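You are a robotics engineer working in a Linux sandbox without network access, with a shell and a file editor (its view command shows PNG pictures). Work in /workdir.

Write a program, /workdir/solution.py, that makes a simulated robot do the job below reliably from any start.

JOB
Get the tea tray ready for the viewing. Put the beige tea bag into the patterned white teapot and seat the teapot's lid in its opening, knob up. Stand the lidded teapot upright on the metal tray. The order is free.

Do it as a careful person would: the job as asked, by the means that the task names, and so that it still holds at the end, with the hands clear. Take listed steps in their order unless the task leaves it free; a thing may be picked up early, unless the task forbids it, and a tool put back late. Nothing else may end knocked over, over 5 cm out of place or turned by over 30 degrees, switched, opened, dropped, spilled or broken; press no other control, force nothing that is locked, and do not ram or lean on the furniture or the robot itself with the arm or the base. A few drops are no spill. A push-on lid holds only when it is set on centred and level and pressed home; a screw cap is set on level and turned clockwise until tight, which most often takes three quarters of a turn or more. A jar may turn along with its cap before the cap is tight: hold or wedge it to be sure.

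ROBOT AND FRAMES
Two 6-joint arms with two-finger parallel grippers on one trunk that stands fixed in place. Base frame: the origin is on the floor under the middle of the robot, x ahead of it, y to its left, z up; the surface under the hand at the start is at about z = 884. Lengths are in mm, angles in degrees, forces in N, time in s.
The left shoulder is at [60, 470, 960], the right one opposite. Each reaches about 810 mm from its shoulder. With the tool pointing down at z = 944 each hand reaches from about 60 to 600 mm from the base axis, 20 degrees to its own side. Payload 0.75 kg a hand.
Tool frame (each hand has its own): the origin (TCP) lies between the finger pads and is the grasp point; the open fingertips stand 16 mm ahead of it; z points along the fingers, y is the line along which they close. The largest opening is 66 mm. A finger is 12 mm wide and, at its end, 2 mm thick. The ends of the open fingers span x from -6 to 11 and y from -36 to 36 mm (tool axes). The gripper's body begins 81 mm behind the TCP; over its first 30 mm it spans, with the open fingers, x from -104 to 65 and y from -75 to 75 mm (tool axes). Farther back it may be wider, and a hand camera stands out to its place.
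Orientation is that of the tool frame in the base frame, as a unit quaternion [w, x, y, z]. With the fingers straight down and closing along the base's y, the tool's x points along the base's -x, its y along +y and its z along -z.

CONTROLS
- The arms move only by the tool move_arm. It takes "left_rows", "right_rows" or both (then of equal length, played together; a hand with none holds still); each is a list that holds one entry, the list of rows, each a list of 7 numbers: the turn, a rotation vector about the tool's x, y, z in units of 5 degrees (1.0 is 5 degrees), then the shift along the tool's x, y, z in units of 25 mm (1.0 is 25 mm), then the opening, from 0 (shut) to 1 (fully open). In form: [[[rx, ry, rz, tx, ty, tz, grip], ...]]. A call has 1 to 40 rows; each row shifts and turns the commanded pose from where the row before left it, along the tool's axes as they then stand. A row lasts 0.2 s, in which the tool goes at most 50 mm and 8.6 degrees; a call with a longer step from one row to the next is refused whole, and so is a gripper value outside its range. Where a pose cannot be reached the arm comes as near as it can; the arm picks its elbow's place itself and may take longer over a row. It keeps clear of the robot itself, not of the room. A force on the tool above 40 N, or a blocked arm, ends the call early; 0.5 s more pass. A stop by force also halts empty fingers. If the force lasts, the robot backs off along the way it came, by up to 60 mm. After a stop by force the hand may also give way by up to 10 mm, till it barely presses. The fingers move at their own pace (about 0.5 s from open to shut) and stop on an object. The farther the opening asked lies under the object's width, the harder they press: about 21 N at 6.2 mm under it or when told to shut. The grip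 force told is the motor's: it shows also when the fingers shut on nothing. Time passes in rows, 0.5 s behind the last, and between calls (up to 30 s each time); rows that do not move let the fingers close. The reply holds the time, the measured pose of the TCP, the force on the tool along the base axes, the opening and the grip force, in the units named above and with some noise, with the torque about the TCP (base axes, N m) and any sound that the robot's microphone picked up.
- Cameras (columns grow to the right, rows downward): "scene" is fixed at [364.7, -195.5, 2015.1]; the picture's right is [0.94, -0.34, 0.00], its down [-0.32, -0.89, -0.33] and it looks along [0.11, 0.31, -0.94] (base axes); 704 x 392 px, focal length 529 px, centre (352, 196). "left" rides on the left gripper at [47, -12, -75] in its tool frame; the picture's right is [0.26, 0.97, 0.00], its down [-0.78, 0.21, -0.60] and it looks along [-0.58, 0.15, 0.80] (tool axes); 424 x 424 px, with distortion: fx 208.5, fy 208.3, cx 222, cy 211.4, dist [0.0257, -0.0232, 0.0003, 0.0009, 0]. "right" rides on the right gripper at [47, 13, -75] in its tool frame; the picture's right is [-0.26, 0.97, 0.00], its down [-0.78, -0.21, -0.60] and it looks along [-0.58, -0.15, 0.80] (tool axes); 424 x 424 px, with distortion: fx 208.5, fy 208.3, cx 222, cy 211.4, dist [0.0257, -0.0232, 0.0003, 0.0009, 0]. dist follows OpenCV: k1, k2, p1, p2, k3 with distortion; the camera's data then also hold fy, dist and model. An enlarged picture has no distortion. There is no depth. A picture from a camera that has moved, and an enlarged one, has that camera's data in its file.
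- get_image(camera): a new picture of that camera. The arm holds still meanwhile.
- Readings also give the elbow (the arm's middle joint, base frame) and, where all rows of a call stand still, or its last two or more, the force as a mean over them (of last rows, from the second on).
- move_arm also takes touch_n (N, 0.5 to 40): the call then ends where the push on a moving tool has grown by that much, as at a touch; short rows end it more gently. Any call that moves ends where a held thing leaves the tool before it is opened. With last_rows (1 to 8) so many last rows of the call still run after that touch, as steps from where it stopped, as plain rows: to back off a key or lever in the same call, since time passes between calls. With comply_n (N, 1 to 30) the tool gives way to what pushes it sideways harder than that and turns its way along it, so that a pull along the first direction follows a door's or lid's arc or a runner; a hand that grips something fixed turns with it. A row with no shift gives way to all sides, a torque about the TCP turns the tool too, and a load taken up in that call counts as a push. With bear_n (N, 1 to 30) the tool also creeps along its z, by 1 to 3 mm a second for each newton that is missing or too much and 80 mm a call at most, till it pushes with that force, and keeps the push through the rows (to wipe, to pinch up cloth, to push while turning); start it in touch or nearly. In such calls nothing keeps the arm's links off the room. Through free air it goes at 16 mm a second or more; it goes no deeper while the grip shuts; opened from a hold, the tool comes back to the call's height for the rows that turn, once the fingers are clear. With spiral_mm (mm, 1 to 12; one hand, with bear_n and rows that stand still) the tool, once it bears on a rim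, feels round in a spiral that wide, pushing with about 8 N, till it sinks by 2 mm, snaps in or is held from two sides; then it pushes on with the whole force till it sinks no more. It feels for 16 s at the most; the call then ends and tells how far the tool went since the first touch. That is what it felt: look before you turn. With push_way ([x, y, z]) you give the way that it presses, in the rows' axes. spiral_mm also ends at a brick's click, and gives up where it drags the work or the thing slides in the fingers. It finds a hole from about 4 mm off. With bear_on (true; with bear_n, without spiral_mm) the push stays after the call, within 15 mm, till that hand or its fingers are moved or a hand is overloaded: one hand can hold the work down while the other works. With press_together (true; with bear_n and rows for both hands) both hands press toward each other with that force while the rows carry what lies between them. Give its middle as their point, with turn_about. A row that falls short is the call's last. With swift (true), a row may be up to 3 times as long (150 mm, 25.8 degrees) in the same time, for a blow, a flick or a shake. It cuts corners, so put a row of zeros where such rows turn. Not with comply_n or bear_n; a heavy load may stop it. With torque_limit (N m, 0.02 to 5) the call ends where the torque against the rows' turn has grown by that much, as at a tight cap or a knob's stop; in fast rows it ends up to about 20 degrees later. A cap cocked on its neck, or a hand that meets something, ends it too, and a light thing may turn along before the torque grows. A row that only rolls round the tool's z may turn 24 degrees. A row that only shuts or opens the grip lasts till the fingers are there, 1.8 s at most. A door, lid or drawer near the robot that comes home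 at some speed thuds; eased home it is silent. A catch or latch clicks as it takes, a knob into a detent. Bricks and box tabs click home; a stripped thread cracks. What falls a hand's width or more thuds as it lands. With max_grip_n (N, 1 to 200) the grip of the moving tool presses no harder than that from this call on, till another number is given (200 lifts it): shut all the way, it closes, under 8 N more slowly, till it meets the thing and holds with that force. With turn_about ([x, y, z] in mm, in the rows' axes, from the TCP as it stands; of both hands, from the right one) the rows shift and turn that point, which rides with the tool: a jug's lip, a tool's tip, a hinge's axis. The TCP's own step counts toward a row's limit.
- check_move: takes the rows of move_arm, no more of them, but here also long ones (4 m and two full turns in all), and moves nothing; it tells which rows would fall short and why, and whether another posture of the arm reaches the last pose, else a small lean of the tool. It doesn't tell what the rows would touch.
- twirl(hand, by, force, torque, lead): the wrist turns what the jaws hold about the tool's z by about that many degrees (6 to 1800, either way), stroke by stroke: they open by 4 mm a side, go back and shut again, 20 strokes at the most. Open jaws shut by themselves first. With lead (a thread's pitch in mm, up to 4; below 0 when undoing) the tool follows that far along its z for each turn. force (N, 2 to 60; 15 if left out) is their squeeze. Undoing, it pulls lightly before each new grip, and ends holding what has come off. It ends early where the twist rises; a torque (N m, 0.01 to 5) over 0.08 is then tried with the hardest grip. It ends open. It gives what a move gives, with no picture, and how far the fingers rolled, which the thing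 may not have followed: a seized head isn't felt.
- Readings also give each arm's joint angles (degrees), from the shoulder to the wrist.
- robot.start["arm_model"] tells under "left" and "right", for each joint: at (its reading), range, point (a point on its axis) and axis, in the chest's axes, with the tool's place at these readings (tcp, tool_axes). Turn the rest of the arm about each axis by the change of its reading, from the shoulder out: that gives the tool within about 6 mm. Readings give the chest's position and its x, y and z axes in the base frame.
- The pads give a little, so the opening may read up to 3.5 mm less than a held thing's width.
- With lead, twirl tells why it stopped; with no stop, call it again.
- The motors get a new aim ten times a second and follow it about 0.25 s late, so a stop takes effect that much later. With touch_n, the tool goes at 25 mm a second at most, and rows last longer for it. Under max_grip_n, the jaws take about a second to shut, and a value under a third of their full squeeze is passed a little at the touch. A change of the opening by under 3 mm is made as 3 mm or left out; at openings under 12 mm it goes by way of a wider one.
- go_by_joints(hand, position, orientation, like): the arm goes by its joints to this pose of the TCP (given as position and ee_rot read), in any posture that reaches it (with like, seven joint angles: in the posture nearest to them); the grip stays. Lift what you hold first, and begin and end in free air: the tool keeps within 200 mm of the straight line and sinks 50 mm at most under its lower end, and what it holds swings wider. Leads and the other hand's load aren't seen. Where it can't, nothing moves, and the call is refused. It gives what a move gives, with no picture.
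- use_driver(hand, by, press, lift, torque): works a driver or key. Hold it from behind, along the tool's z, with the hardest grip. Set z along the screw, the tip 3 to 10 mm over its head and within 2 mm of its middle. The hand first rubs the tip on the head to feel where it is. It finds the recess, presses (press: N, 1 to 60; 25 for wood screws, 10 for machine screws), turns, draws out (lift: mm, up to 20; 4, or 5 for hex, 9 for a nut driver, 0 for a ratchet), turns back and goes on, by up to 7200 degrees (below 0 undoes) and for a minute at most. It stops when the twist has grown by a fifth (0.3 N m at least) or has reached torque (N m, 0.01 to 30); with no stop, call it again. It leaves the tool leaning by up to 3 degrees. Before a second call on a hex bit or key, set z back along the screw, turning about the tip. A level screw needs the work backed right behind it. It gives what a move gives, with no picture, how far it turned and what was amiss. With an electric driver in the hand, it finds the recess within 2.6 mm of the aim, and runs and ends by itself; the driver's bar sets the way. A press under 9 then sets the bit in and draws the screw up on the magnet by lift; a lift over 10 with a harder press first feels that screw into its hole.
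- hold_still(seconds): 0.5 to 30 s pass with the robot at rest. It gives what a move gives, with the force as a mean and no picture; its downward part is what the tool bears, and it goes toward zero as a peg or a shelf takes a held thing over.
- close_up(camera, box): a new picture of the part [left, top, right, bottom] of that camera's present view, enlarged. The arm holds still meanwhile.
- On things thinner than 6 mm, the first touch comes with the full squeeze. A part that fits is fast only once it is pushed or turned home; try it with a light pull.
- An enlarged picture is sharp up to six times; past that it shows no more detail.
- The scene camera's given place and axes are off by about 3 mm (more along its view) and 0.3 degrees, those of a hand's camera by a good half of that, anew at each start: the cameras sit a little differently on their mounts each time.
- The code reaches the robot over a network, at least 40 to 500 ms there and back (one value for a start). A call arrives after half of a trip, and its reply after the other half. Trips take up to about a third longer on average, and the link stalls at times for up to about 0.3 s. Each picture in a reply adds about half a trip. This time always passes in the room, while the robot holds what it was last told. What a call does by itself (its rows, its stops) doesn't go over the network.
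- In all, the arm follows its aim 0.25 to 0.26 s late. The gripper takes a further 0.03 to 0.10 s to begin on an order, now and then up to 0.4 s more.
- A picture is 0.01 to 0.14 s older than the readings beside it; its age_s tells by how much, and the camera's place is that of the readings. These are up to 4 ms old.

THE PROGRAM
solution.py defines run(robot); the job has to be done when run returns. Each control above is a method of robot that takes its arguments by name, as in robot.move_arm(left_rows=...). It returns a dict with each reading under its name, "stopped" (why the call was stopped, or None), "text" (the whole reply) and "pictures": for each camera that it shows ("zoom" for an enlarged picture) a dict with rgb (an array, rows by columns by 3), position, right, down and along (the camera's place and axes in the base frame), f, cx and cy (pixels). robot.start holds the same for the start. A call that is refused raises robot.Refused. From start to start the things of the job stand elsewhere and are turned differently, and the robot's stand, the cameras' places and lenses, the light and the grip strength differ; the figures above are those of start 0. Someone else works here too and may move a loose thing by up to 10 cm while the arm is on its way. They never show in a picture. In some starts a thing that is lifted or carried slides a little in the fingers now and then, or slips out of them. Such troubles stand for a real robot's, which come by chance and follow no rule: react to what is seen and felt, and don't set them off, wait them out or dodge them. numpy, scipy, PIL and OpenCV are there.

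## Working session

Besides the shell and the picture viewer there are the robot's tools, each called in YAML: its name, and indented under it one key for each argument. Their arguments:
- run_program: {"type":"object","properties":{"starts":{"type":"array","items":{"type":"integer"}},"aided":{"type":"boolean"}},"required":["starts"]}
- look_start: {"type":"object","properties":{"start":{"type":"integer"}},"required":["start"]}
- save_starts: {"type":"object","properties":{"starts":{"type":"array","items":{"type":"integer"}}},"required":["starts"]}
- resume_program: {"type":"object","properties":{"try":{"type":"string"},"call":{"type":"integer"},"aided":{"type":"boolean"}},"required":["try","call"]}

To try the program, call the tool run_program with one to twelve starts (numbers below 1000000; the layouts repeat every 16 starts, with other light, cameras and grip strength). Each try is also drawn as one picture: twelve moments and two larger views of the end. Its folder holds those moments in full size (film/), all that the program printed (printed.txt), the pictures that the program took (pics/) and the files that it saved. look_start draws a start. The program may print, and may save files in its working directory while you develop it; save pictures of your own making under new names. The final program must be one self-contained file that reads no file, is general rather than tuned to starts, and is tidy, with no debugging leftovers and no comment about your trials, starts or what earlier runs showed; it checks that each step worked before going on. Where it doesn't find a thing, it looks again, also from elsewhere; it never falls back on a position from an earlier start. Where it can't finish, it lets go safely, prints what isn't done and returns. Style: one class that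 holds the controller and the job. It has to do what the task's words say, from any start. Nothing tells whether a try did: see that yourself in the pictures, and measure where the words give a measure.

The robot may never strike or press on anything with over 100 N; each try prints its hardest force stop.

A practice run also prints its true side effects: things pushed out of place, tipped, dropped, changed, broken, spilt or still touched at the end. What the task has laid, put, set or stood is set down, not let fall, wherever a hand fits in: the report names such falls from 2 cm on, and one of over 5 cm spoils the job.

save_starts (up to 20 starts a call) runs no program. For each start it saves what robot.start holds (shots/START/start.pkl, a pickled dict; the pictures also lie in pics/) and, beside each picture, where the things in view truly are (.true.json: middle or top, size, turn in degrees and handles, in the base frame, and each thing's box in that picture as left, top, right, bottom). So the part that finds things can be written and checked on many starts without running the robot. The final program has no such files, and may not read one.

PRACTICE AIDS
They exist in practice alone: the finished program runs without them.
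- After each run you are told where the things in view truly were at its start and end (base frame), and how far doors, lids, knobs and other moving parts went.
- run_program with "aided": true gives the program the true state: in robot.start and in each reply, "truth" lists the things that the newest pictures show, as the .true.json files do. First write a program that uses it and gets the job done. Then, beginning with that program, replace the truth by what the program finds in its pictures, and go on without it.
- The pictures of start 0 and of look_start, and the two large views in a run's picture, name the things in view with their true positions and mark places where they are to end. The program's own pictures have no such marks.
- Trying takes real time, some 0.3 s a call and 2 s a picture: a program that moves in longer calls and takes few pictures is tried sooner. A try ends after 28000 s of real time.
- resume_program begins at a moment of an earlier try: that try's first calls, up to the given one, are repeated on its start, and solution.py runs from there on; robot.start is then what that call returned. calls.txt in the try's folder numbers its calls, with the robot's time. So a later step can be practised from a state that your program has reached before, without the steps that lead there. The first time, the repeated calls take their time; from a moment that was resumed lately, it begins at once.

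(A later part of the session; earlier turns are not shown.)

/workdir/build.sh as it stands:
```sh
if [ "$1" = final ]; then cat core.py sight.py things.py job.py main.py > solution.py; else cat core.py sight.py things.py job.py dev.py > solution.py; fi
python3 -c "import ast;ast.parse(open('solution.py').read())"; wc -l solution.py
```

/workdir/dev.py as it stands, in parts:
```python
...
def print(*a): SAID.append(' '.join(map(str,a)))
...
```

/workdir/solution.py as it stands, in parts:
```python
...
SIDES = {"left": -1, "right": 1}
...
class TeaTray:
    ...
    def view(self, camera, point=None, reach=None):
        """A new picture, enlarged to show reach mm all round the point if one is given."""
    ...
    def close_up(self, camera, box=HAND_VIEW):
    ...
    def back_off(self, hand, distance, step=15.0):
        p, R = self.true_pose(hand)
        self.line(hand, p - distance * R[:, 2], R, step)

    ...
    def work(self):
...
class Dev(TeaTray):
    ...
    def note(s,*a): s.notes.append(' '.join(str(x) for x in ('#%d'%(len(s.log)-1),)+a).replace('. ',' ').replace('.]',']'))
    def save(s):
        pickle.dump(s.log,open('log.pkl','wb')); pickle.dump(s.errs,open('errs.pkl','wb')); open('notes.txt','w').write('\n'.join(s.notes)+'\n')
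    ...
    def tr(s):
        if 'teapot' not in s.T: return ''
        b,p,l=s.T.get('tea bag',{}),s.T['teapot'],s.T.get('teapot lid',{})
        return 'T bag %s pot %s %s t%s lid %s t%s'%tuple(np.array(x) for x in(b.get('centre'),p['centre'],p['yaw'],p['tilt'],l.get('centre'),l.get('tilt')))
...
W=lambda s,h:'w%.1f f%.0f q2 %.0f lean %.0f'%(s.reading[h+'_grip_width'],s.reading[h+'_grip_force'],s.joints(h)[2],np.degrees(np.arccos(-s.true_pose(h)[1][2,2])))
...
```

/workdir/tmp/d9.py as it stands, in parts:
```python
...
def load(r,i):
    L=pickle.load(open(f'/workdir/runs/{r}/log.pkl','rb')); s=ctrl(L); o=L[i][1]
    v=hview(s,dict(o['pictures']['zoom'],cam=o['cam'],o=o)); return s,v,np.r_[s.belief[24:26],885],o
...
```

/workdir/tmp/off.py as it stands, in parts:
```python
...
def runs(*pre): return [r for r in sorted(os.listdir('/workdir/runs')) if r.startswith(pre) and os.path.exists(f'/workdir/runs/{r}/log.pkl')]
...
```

View /workdir/tmp/v.png

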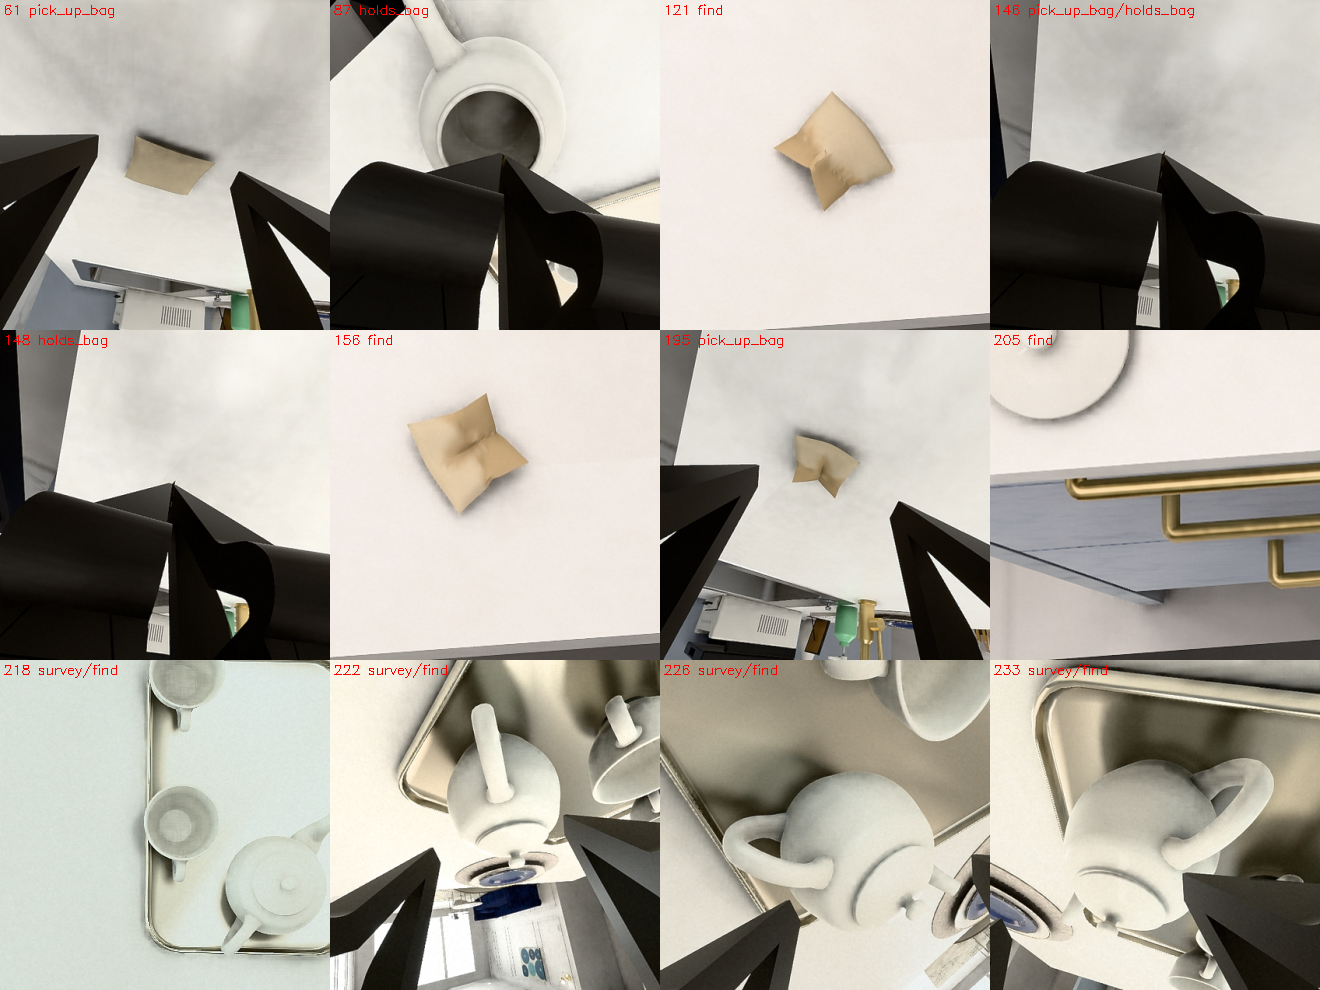

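```bash
cd /workdir/tmp; cat > w3.py <<'E'
from off import *
import collections,re
C=collections.Counter(); ex={}
for r in runs('02','03'):
    L=pickle.load(open(f'/workdir/runs/{r}/log.pkl','rb'))
    for i,(k,o) in enumerate(L):
        if k=='move':
            for l in o['text'].split('\n'):
                if l.startswith('heard'): key=(l[:40],o['tag'][-18:]); C[key]+=1; ex.setdefault(key,[]).append((r[:3]+r[9:],i))
for k,n in C.most_common(30): print(n,k,ex[k][-3:])
E
python3 w3.py; python3 - <<'E'
import pickle
L=pickle.load(open('/workdir/runs/031_start121/log.pkl','rb')); print(L[78][1]['text'][:900])
E
```

```text
44 ('heard: rip', 'pick_up_bag') [('031125', 52), ('031126', 67), ('031127', 55)]
11 ('heard: thud', '') [('0294', 103), ('0297', 52), ('0297', 105)]
2 ('heard: rip, rip', 'pick_up_bag') [('0206', 57), ('0266', 76)]
t: 140.0
left_position: [406.1, -52.1, 909.9]
left_ee_rot: [0.182, 0.647, 0.712, -0.201]
left_force: [0.4, 1.7, 10.1]
left_mean force: [0.3, 2.49, 9.51]
left_ft_torque: [0.26, 0.1, -0.12]
left_grip_width: 5.7
left_grip_force: 4.0
left_joint angles: [50.3, 43.1, 0.0, 58.1, 23.8, 56.1, -43.7]
left_elbow: [219.1, 278.9, 1138.0]
right_position: [298.0, -473.4, 1161.2]
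right_ee_rot: [0.012, 0.014, 0.999, 0.03]
right_force: [3.0, 0.1, -0.2]
right_mean force: [3.62, -0.16, 1.09]
right_ft_torque: [0.0, -0.02, 0.01]
right_grip_width: 66.0
right_grip_force: 0.2
right_joint angles: [-3.7, -20.5, 0.0, 91.3, 3.6, 108.1, -1.1]
right_elbow: [10.9, -467.0, 1262.2]
left joints allow a turn about the tool's z of: [130.0, -220.0]
chest position: [-0.2, 0.1, 959.9]
chest axes: [[1.0, 0.0, 0.0001], [0.0, 1.0, -0.0001], [-0.0001, 0.0001, 1.0]]
heard: rip
```

```bash
cd /workdir/tmp; cat > w4.py <<'E'
from off import *
A={0:[],1:[]}
for r in runs('02','03'):
    L=pickle.load(open(f'/workdir/runs/{r}/log.pkl','rb'))
    for i,(k,o) in enumerate(L):
        if k=='move' and o['tag'].endswith('pick_up_bag'):
          for h in SIDES:
            rows=o['args'].get(h+'_rows')
            if rows and rows[0][-1][6]==0 and not np.any(rows[0][0][:6]):
                A['rip' in o['text'].split('heard')[-1] and 'heard' in o['text']].append('%.1f/%.0f/%.0fs'%(o[h+'_grip_width'],o[h+'_grip_force'],o['t']-L[i-1][1]['t']))
for k in A: print(k,len(A[k]),' '.join(A[k]))
E
python3 w4.py; cd ..; cat > exp.py <<'E'

class Pinch(Dev):
    def grip(s,h,w):
        if w==0 and s.stack[-1]=='pick_up_bag':
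            for w in (44,36,30,25,20,16,12.5):
                super().grip(h,w); s.note('close',w,W(s,h),[l for l in s.reading['text'].split('\n') if l.startswith('heard')],'fz',s.reading[h+'_force'][2])
            s.view('scene',s.bag.at,70)
            s.back_off(h,45); s.close_up(h); s.note('lifted',W(s,h),s.tr(),[l for l in s.reading['text'].split('\n') if l.startswith('heard')])
            for w in (6,0):
                super().grip(h,w); s.note('close',w,W(s,h),[l for l in s.reading['text'].split('\n') if l.startswith('heard')]); s.close_up(h)
            raise KeyboardInterrupt
        return super().grip(h,w)
def run(robot):
    s=Pinch(robot)
    try: s.work()
    except KeyboardInterrupt: pass
    except Exception: s.note(traceback.format_exc()); builtins.print('CRASH',traceback.format_exc()[-250:])
    finally: s.save()
E
sh build.sh; cat exp.py >> solution.py
```

```text
0 10 2.2/22/2s 3.5/5/6s 7.4/4/6s 3.4/5/6s 3.1/6/6s 2.3/9/6s 5.7/5/6s 2.2/21/2s 4.1/6/6s 0.7/20/2s
1 45 0.8/21/2s 0.8/33/2s 1.8/13/6s 1.2/26/2s 3.6/8/6s 2.3/6/6s 1.2/22/2s 2.3/11/6s 0.0/19/2s 1.0/23/2s 2.6/10/2s 4.7/5/6s 3.1/6/6s 4.5/5/6s 0.8/31/2s 0.9/28/2s 1.6/15/2s 3.6/6/6s 1.7/10/6s 2.5/7/6s 1.0/28/2s 3.8/4/6s 1.8/16/2s 0.8/33/2s 1.5/23/2s 0.7/25/1s 2.4/6/6s 0.6/32/2s 1.0/34/2s 5.4/4/6s 0.8/31/2s 3.0/8/6s 1.0/25/2s 1.0/25/2s 1.6/18/3s 2.4/7/6s 3.8/4/6s 2.4/9/6s 0.6/33/2s 1.4/21/2s 5.7/4/6s 0.7/27/2s 6.1/5/6s 7.0/9/6s 5.1/2/6s
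1498 solution.py
```

run_program:
  starts: [125,126,127]
  aided: true

```text
start 125: the program ran to its end; ended at 98 s after 66 calls; force stops 0; side effects: tea bag is still touched; picture: runs/032_start125/film.png
truly, at the start (base frame, mm): tea bag middle [400.0, -20.0, 890.0]; teapot middle [430.0, 121.0, 932.0], turned 6.0 degrees; teapot lid middle [421.0, 416.0, 901.0], turned -78.0 degrees; tea tray top [713.0, 108.0, 889.0], turned 97.0 degrees
truly, at the end (base frame, mm): tea bag middle [381.0, -18.0, 952.0]; teapot middle [430.0, 121.0, 932.0], turned 6.0 degrees; teapot lid middle [421.0, 416.0, 901.0], turned -78.0 degrees; tea tray top [713.0, 108.0, 889.0], turned 97.0 degrees; tea tray middle [713.0, 108.0, 893.0], turned 97.0 degrees; teacup middle [808.0, -14.0, 920.0], turned 97.0 degrees
truly, parts that move: top island drawer slides from 0 (shut) to 424 (open) mm: 0 at the start, 0 to 0 on the way, 0 at the end; dishwasher door turns from 0 (shut) to 88 (open) degrees: -0 at the start, -0 to -0 on the way, -0 at the end

start 126: the program ran to its end; ended at 122 s after 73 calls; force stops 0; side effects: tea bag is still touched; picture: runs/032_start126/film.png
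truly, at the start (base frame, mm): tea bag middle [400.0, -20.0, 890.0]; teapot middle [351.0, 148.0, 932.0], turned 117.0 degrees; teapot lid middle [342.0, 452.0, 901.0], turned 125.0 degrees; tea tray top [653.0, 140.0, 889.0], turned 119.0 degrees
truly, at the end (base frame, mm): tea bag middle [374.0, -20.0, 952.0]; teapot middle [351.0, 149.0, 932.0], turned 119.0 degrees; teapot lid middle [342.0, 452.0, 901.0], turned 125.0 degrees; tea tray top [653.0, 140.0, 889.0], turned 119.0 degrees; tea tray middle [653.0, 140.0, 893.0], turned 119.0 degrees; teacup middle [708.0, 219.0, 920.0], turned 119.0 degrees; teacup middle [788.0, 63.0, 920.0], turned 119.0 degrees
truly, parts that move: top island drawer slides from 0 (shut) to 424 (open) mm: 0 at the start, 0 to 0 on the way, 0 at the end; dishwasher door turns from 0 (shut) to 88 (open) degrees: -0 at the start, -0 to -0 on the way, -0 at the end

start 127: the program ran to its end; ended at 95 s after 70 calls; force stops 0; side effects: tea bag is still touched; picture: runs/032_start127/film.png
truly, at the start (base frame, mm): tea bag middle [350.0, -20.0, 890.0]; teapot middle [284.0, 145.0, 932.0], turned 127.0 degrees; teapot lid middle [328.0, 357.0, 901.0], turned -105.0 degrees; tea tray top [567.0, 111.0, 889.0], turned -87.0 degrees; teacup middle [481.0, 240.0, 920.0], turned -87.0 degrees; teacup middle [484.0, 66.0, 920.0], turned -88.0 degrees; tea tray middle [567.0, 111.0, 893.0], turned -87.0 degrees
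truly, at the end (base frame, mm): tea bag middle [336.0, -20.0, 944.0]; teapot middle [284.0, 145.0, 932.0], turned 127.0 degrees; teapot lid middle [328.0, 357.0, 901.0], turned -105.0 degrees; tea tray top [567.0, 111.0, 889.0], turned -87.0 degrees; teacup middle [484.0, 66.0, 920.0], turned -88.0 degrees; tea tray middle [567.0, 111.0, 893.0], turned -87.0 degrees; teacup middle [481.0, 240.0, 920.0], turned -87.0 degrees
```

```bash
cd /workdir/runs; for r in 125 126 127; do grep "close\|lifted" 032_start$r/notes.txt | sed 's/q2.*lean [0-9]*//; s/pot \[.*t0//' | cut -c1-100; done
```

```text
#53 close 44 w44.8 f3  [] fz 5.1
#54 close 36 w35.0 f2  [] fz 5.4
#55 close 30 w30.0 f0  [] fz 2.7
#56 close 25 w25.1 f0  [] fz 2.6
#57 close 20 w20.9 f0  ['heard: rip'] fz 3.1
#58 close 16 w16.3 f0  [] fz -0.2
#59 close 12.5 w12.9 f0  [] fz 2.7
#62 lifted w12.9 f0  T bag [382 -17 948]  []
#63 close 6 w6.5 f1  []
#65 close 0 w1.1 f27  []
#60 close 44 w43.7 f0  [] fz 16.3
#61 close 36 w36.7 f3  [] fz 8.7
#62 close 30 w30.9 f0  [] fz -0.4
#63 close 25 w26.0 f0  [] fz -0.1
#64 close 20 w19.2 f0  [] fz -2.3
#65 close 16 w14.3 f0  ['heard: rip'] fz -3.0
#66 close 12.5 w11.4 f1  [] fz -1.5
#69 lifted w11.4 f0  T bag [375 -21 951]  []
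#70 close 6 w5.7 f2  []
#72 close 0 w0.8 f31  []
#57 close 44 w44.2 f1  [] fz 9.9
#58 close 36 w35.2 f2  [] fz 6.1
#59 close 30 w30.1 f0  [] fz 6.7
#60 close 25 w24.0 f0  [] fz 7.5
#61 close 20 w20.0 f0  [] fz 7.3
#62 close 16 w14.3 f2  ['heard: rip'] fz 6.1
#63 close 12.5 w12.1 f2  [] fz 8.1
#66 lifted w11.4 f0  T bag [336 -19 939]  []
#67 close 6 w6.4 f2  []
#69 close 0 w1.3 f20  []
```

```bash
cd /workdir && ls && wc -l core.py sight.py things.py job.py dev.py main.py exp.py && cat build.sh
```

```text
build.sh
core.py
dev.py
exp.py
exp1.py
exp2.py
exp3.py
job.py
main.py
old
pics
runs
shots
sight.py
solution.py
start0
things.py
tmp
  338 core.py
  211 sight.py
  180 things.py
  690 job.py
   79 dev.py
    4 main.py
   18 exp.py
 1520 total
if [ "$1" = final ]; then cat core.py sight.py things.py job.py main.py > solution.py; else cat core.py sight.py things.py job.py dev.py > solution.py; fi
python3 -c "import ast;ast.parse(open('solution.py').read())"; wc -l solution.py
```

```bash
cd /workdir && cat core.py
```

```text
import math
from types import SimpleNamespace

import cv2
import numpy as np
from scipy.ndimage import gaussian_filter1d, grey_erosion, maximum_filter1d
from scipy.optimize import least_squares
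from scipy.spatial.transform import Rotation

# Lengths are in mm and angles in degrees; heights of things count from the surface they stand on.
COUNTER_Z = 885.0
CLEAR_Z = COUNTER_Z + 200
UP = np.array([0.0, 0.0, 1.0])
WORK_MIDDLE = np.array([480.0, 110.0, COUNTER_Z])
NEVER = 1e6

SIDES = {"left": -1, "right": 1}
UPPER_ARM, FOREARM, HAND, ELBOW_CRANK = 305.94, 300.0, 200.0, 11.31
JOINT_LOW = np.array([-170, -98, 26, -165, 12, -168])
JOINT_HIGH = np.array([170, 66, 165, 165, 122, 168])
JOINT_SLACK = np.array([0.14, 0.74, 0.48, 0.1, 0.26, 0.12])
# An arm's errors: six joint offsets, two tilts of the tool, three shifts of the shoulder and the sag.
ARM_ERROR_SPREAD = np.array([2, 1.5, 1.5, 4, 2, 3.5, 0.5, 0.5, 6, 6, 3, 0.5])
FINGERTIP, PAD = np.array([3.5, 0.0, 15.5]), np.array([3.5, 0.0, 9.0])
HAND_BODY = np.array([[x, side * y, z] for side in (-1, 1) for x, y, z in
                      ((65, 0, -75), (65, 35, -75), (30, 75, -81), (-30, 75, -81), (-65, 25, -81), (-104, 25, -81),
                       (65, 35, -115), (35, 35, -160), (35, 35, -200))])
HAND_VIEW = [60, 10, 384, 334]

# Turned shapes, as rings of (radius, height, bead); smooth rings show only on the skyline.
POT_HEIGHT, POT_FOOT, SPOUT_OUT, LID_SEAT, KNOB_HEIGHT, CUP_HEIGHT = 93.0, 35.0, 98.5, 88.0, 28.0, 62.0
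BELLY = [(radius - 3, 6.0 + 8 * i, 3.0) for i, radius in
         enumerate((42.3, 46.7, 50.6, 54.3, 55.6, 56.2, 55.9, 54.5, 52.2, 49.9, 42.5))]
POT_BODY = SimpleNamespace(smooth=BELLY, sharp=[], signed=False)
OPEN_POT = SimpleNamespace(smooth=[], sharp=[(33.05, POT_HEIGHT, -2.0)], signed=True)
LID = SimpleNamespace(smooth=[(24, 13, 1), (12, 17.5, 1)], sharp=[(34.1, 8.1, 0.2), (4.25, 29.6, 3)], signed=False)
UNDERSIDE = SimpleNamespace(smooth=[], sharp=[(29.6, 0, 0), (27.1, 0, 0), (34.1, -7, 0.2)], signed=False)
LIDDED_POT = SimpleNamespace(smooth=BELLY + [(r, z + LID_SEAT, bead) for r, z, bead in LID.smooth],
                             sharp=[(r, z + LID_SEAT, bead) for r, z, bead in LID.sharp], signed=False)
# An overturned lid balances on its knob or, mostly, tips onto its edge.
UNDERSIDE_HEIGHT, UNDERSIDE_TILT = 30.0, 42.0
CUP = SimpleNamespace(smooth=[], sharp=[(41.5, 60.5, -1.5), (41.5, 60.5, 1.5)], signed=False)
TRAY_SIZE, TRAY_FLAT = np.array([174.0, 114.0]), np.array([165.0, 105.0])
TRAY_CORNER, TRAY_FLOOR, TRAY_RIM = 35.0, 4.0, 16.0

# Ways to hold the pot: side (0 handle, 180 spout), the fingertips' place from its axis and foot, lean, roll and cost.
# Only fingers that are braced on the belly can lift it; the pinches slide it round on the counter.
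HOLDS = [SimpleNamespace(side=side, out=out, up=up, lean=lean, roll=roll, cost=cost, braced=out < 70)
         for side, out, up, lean, roll, cost in ((0, 63, 41, 40, 0, 0), (0, 63, 41, 56, 0, 400), (0, 88, 52, 0, 0, 500),
                                                 (0, 88, 52, 0, 180, 500), (180, 81, 60, 35, 0, 1000))]
BRACING_PUSH = 8.0
# With the pot in the hand, a shoulder that leans farther than this can sink but hardly lift again.
SHOULDER_LIFTS_TO = 38.0
LOW_LIFT, HIGH_LIFT = 46.0, 98.0
# The standing pot as upright columns: place along the handle's way, radius, top.
POT_COLUMNS = ((0, 56, 82), (0, 38, 97), (75, 22, 78), (-68, 16, 60), (-92, 13, 98))
# The pot and the hand on its handle as columns: place along and across the handle's way, radius, underside.
HELD_COLUMNS = np.array([[0, 0, 47, 0], [0, 0, 56, 16], [-72, 0, 15, 25], [-92, 0, 11, 55], [62, 0, 8, 11],
                         [88, 0, 11, 28], [76, 16, 11, 32], [76, -16, 11, 32], [102, 16, 16, 50], [102, -16, 16, 50],
                         [165, 0, 35, 41]])


class TeaTray:
    def __init__(self, robot):
        self.robot = robot
        self.reading = dict(robot.start)
        self.opening = {hand: 1.0 for hand in SIDES}
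        self.aim = {hand: self.joints(hand) for hand in SIDES}
        self.mount = {}
        for hand in SIDES:
            p, R = self.read_pose(hand)
            view = self.as_view(robot.start["pictures"][hand], hand)
            self.mount[hand] = SimpleNamespace(eye=R.T @ (view.eye - p), axes=R.T @ view.axes, shift=np.zeros(3))
        n = len(ARM_ERROR_SPREAD)
        self.slot = {"left": slice(0, n), "right": slice(n, 2 * n), "pot": slice(-4, -2), "lid": slice(-2, None)}
        self.forget_arms()
        self.tray = self.pot = self.lid = self.bag = self.load = None
        self.ground, self.mistaken, self.seatings = [], [], 0
        self.bag_let_in = self.bag_in = self.lid_seated = False

    @staticmethod
    def require(condition, trouble):
        if not condition:
            raise RuntimeError(trouble)

    # ---- geometry

    @staticmethod
    def about(degrees, i, j):
        """Rotations that turn axis i toward axis j, for one angle or an array of them."""
        angle = np.radians(degrees)
        R = np.zeros(np.shape(angle) + (3, 3))
        R[..., i, i] = R[..., j, j] = np.cos(angle)
        R[..., j, i], R[..., i, j], R[..., 3 - i - j, 3 - i - j] = np.sin(angle), -np.sin(angle), 1
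        return R

    def about_z(self, degrees):
        return self.about(degrees, 0, 1)

    def about_y(self, degrees):
        return self.about(degrees, 2, 0)

    @staticmethod
    def turn(vector):
        return cv2.Rodrigues(np.radians(np.array(vector, float)))[0]

    @staticmethod
    def turn_of(R):
        return Rotation.from_matrix(R).as_rotvec(degrees=True)

    @staticmethod
    def heading(vector):
        return np.degrees(np.arctan2(vector[..., 1], vector[..., 0]))

    @staticmethod
    def unit(vectors):
        return vectors / (np.linalg.norm(vectors, axis=-1, keepdims=True) + 1e-12)

    def way(self, degrees):
        return self.about_z(degrees)[..., 0]

    def attitude(self, heading, lean=0.0, roll=0.0):
        """Fingers down, then leant toward the heading, then rolled about their own axis."""
        return self.about_z(heading) @ self.about_y(180 - lean) @ self.about_z(roll)

    @staticmethod
    def shoulder(hand):
        return np.array([60.0, -470.0 * SIDES[hand], 960.0])

    def forward(self, hand, q):
        side = SIDES[hand]
        base = self.about_z(side * q[0])
        forearm = base @ self.about_y(q[1] + q[2])
        R = forearm @ self.about_z(side * q[3]) @ self.about_y(q[4]) @ self.about_z(side * q[5])
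        elbow = UPPER_ARM * (base @ self.about_y(q[1] + ELBOW_CRANK))[:, 2]
        return self.shoulder(hand) + elbow + FOREARM * forearm[:, 2] + HAND * R[:, 2], R

    def inverse(self, hand, p, R):
        side = SIDES[hand]
        wrist = p - HAND * R[..., 2] - self.shoulder(hand)
        span = np.clip(np.linalg.norm(wrist, axis=-1), 20.0, UPPER_ARM + FOREARM - 0.01)
        pitch = np.arctan2(np.linalg.norm(wrist[..., :2], axis=-1), wrist[..., 2])
        upper = np.degrees(pitch - np.arccos((UPPER_ARM**2 + span**2 - FOREARM**2) / (2 * UPPER_ARM * span)))
        lower = np.degrees(pitch + np.arccos((FOREARM**2 + span**2 - UPPER_ARM**2) / (2 * FOREARM * span)))
        yaw = self.heading(wrist)
        M = (self.about_z(yaw) @ self.about_y(lower)).swapaxes(-1, -2) @ R
        return np.stack([side * yaw, upper - ELBOW_CRANK, lower - upper + ELBOW_CRANK, side * self.heading(M[..., 2]),
                         np.degrees(np.arccos(np.clip(M[..., 2, 2], -1, 1))),
                         side * self.heading(M[..., 2, :] * [-1, 1, 0])], axis=-1)

    # ---- where the hands truly are

    def read_pose(self, hand):
        quaternion = np.roll(self.reading[hand + "_ee_rot"], -1)
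        return np.array(self.reading[hand + "_position"], float), Rotation.from_quat(quaternion).as_matrix()

    def joints(self, hand):
        return self.inverse(hand, *self.read_pose(hand))

    def true_pose(self, hand, q=None, belief=None):
        """The tool's pose with the arm's estimated joint offsets, sag and mounting errors."""
        q = self.joints(hand) if q is None else q
        error = (self.belief if belief is None else belief)[self.slot[hand]]
        bent = q + error[:6]
        bent[1] += error[11] * (math.sin(math.radians(q[1] + ELBOW_CRANK)) + 0.4 * math.sin(math.radians(q[1] + q[2])))
        p, R = self.forward(hand, bent)
        return p + error[8:11], R @ self.turn([error[6], error[7], 0])

    def joints_for(self, hand, p, R):
        """The joint readings at which the tool truly has this pose."""
        read_p, read_R = p, R
        for _ in range(4):
            q = self.inverse(hand, read_p, read_R)
            true_p, true_R = self.true_pose(hand, q)
            at_p, at_R = self.forward(hand, q)
            read_p, read_R = at_p + p - true_p, R @ true_R.T @ at_R
        return self.inverse(hand, read_p, read_R)

    @staticmethod
    def leeway(q):
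        return np.min(np.minimum(q - JOINT_LOW, JOINT_HIGH - q), axis=-1)

    def forget_arms(self):
        self.belief = np.zeros(2 * len(ARM_ERROR_SPREAD) + 4)
        self.doubt = np.diag(np.r_[ARM_ERROR_SPREAD, ARM_ERROR_SPREAD, [1000.0] * 4] ** 2)
        self.calibrated, self.misses = set(), 0

    def forgetting(self, name):
        """The doubt as it would be with nothing known of a thing's place."""
        slot, doubt = self.slot[name], self.doubt.copy()
        doubt[slot, :] = doubt[:, slot] = 0
        doubt[slot, slot] = np.eye(2) * 1000.0**2
        return doubt

    def learn(self, name, misfit, spread, may_move=False):
        """One Kalman step that drives misfit(belief) to zero, unless that is past belief; tells which it was."""
        miss = misfit(self.belief)
        slope = np.array([misfit(self.belief + step) - miss for step in 0.01 * np.eye(len(self.belief))]).T / 0.01
        doubt, noise = self.doubt, np.diag(np.square(spread))
        if may_move and miss[:2] @ np.linalg.solve((slope @ doubt @ slope.T + noise)[:2, :2], miss[:2]) > 16:
            doubt = self.forgetting(name)
        expected = slope @ doubt @ slope.T + noise
        self.surprise = miss @ np.linalg.solve(expected, miss)
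        if self.surprise > 30:
            return False
        gain = doubt @ slope.T @ np.linalg.inv(expected)
        self.belief, self.doubt = self.belief - gain @ miss, doubt - gain @ expected @ gain.T
        return True

    def learn_from_scene(self, name, point, spread):
        self.doubt = self.forgetting(name)
        self.learn(name, lambda belief: point[:2] - belief[self.slot[name]], [spread, spread])

    def learn_from_hand(self, view, name, fit, floor, spread):
        """Takes in a hand's sight of a thing that stands level on this floor; gives its place, or None if absurd."""
        p, R = view.pose
        top, normal, height = R.T @ (fit.top - p), R.T @ fit.lean[:, 2], np.linalg.norm(fit.top - fit.at)
        far = max(np.linalg.norm(top - self.mount[view.camera].eye) / 180, 1) ** 2

        def misfit(belief):
            p, R = self.true_pose(view.camera, view.joints, belief)
            return np.r_[p + R @ top - np.r_[belief[self.slot[name]], floor + height], np.degrees((R @ normal)[:2])]

        if not self.learn(name, misfit, far * np.array(spread), view.camera in self.calibrated):
            return None
        self.place_view(view)
        return view.pose[0] + view.pose[1] @ top - height * UP

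    # ---- motion

    def call(self, control, **arguments):
        reply = getattr(self.robot, control)(**arguments)
        self.reading.update(reply)
        return reply

    @staticmethod
    def give(q):
        """How far each joint's command has to lead it against gravity, and how much farther either way against friction."""
        upper, lower = np.sin(np.radians([q[1] + ELBOW_CRANK, q[1] + q[2]]))
        shoulder = np.eye(6)[1]
        return (0.8 - 1.05 * upper - 1.2 * lower) * shoulder, JOINT_SLACK + 0.62 * abs(upper) * shoulder

    def play(self, hand, rows):
        rows = [[*(float(v) for v in row), self.opening[hand]] for row in rows]
        for i in range(0, len(rows), 40):
            stopped = self.call("move_arm", **{hand + "_rows": [rows[i:i + 40]]})["stopped"]
            if stopped:
                self.aim[hand] = self.joints(hand)
                return stopped
        return None

    def lead(self, hand, path):
        """Runs through joint readings, leading each joint by what gravity and friction take up; tells any stop."""
        last, aim, rows = self.joints(hand), self.aim[hand], []
        slack = aim - last - self.give(last)[0]
        p, R = self.forward(hand, aim)
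        for q in path:
            sag, most = self.give(q)
            slack, last = np.clip(slack + 12 * (q - last), -most, most), q
            aim = q + sag + slack
            next_p, next_R = self.forward(hand, aim)
            turn = self.turn_of(R.T @ next_R)
            parts = math.ceil(max(np.linalg.norm(turn) / 8.4, np.linalg.norm(next_p - p) / 48, 1e-6))
            for _ in range(parts):
                rows.append(np.r_[turn / 5, R.T @ (next_p - p) / 25] / parts)
                R = R @ self.turn(turn / parts)
            p = next_p
        stopped = self.play(hand, rows)
        if not stopped:
            self.aim[hand] = aim
        return stopped

    def follow(self, hand, path):
        """Follows a path; friction in a stretched arm can trip the force stop, so there it goes on after one."""
        for _ in range(5):
            stopped = self.lead(hand, path)
            q = self.joints(hand)
            if not stopped:
                sag, most = self.give(q)
                self.aim[hand] = np.clip(self.aim[hand], q + sag - most, q + sag + most)
                return
            if "force" not in stopped or q[2] > 65:
                break
            path = path[np.abs(np.array(path) - q).max(axis=1).argmin():]
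        raise RuntimeError(f"the {hand} arm was stopped: {stopped}")

    @staticmethod
    def pace(rows):
        """Fractions of a way, eased at both ends."""
        s = np.linspace(0, 1, math.ceil(1.3 * rows + 1e-6) + 1)[1:]
        return s - 0.3 * np.sin(2 * np.pi * s) / (2 * np.pi)

    def swing(self, hand, p, R):
        """Goes to a pose by the joints, without dipping on the way; for free air only."""
        start, end = self.joints(hand), self.joints_for(hand, p, R)
        floor = min(self.forward(hand, q)[0][2] for q in (start, end)) - 10
        path = []
        for s in self.pace(max(np.max(np.abs(end - start) / [5, 5, 6, 7, 7, 7.5]), 1)):
            q = start + s * (end - start)
            while self.forward(hand, q)[0][2] < floor:
                q[1] -= 0.5
            path.append(q)
        self.follow(hand, path)

    def line(self, hand, p, R=None, step=20.0):
        """Goes to a pose on a straight line, by step mm a row."""
        from_p, from_R = self.true_pose(hand)
        turn = np.zeros(3) if R is None else self.turn_of(R @ from_R.T)
        rows = max(np.linalg.norm(p - from_p) / step, np.linalg.norm(turn) / min(6.0, step / 2))
        self.follow(hand, [self.joints_for(hand, from_p + s * (p - from_p), self.turn(s * turn) @ from_R)
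                           for s in self.pace(rows)])

    def settle(self, hand, p, R, within, step):
        """Goes to a pose and takes out what friction and sag leave over."""
        for _ in range(6):
            self.line(hand, p, R, step)
            if np.linalg.norm(self.true_pose(hand)[0] - p) < within:
                return

    def touch_down(self, hand, level, beyond=22.0):
        """Sinks in small steps until something bears the tool, as is expected at that level; tells whether it did."""
        p, R = self.true_pose(hand)
        lags, z = [], p[2]
        while z > level - beyond:
            p = p - 2 * UP
            if self.lead(hand, [self.joints_for(hand, p, R)]):
                return True
            z = self.true_pose(hand)[0][2]
            lags.append(z - p[2])
            if lags[-1] > 18 or (z < level + 6 and lags[-1] - min(lags[-7:]) > 8):
                self.lead(hand, [self.joints_for(hand, p + 4 * UP, R)])
                return True
        return False

    def grip(self, hand, width):
        self.opening[hand] = width / 66.0
        self.play(hand, np.zeros((3, 6)))
        return self.reading[hand + "_grip_width"]
```

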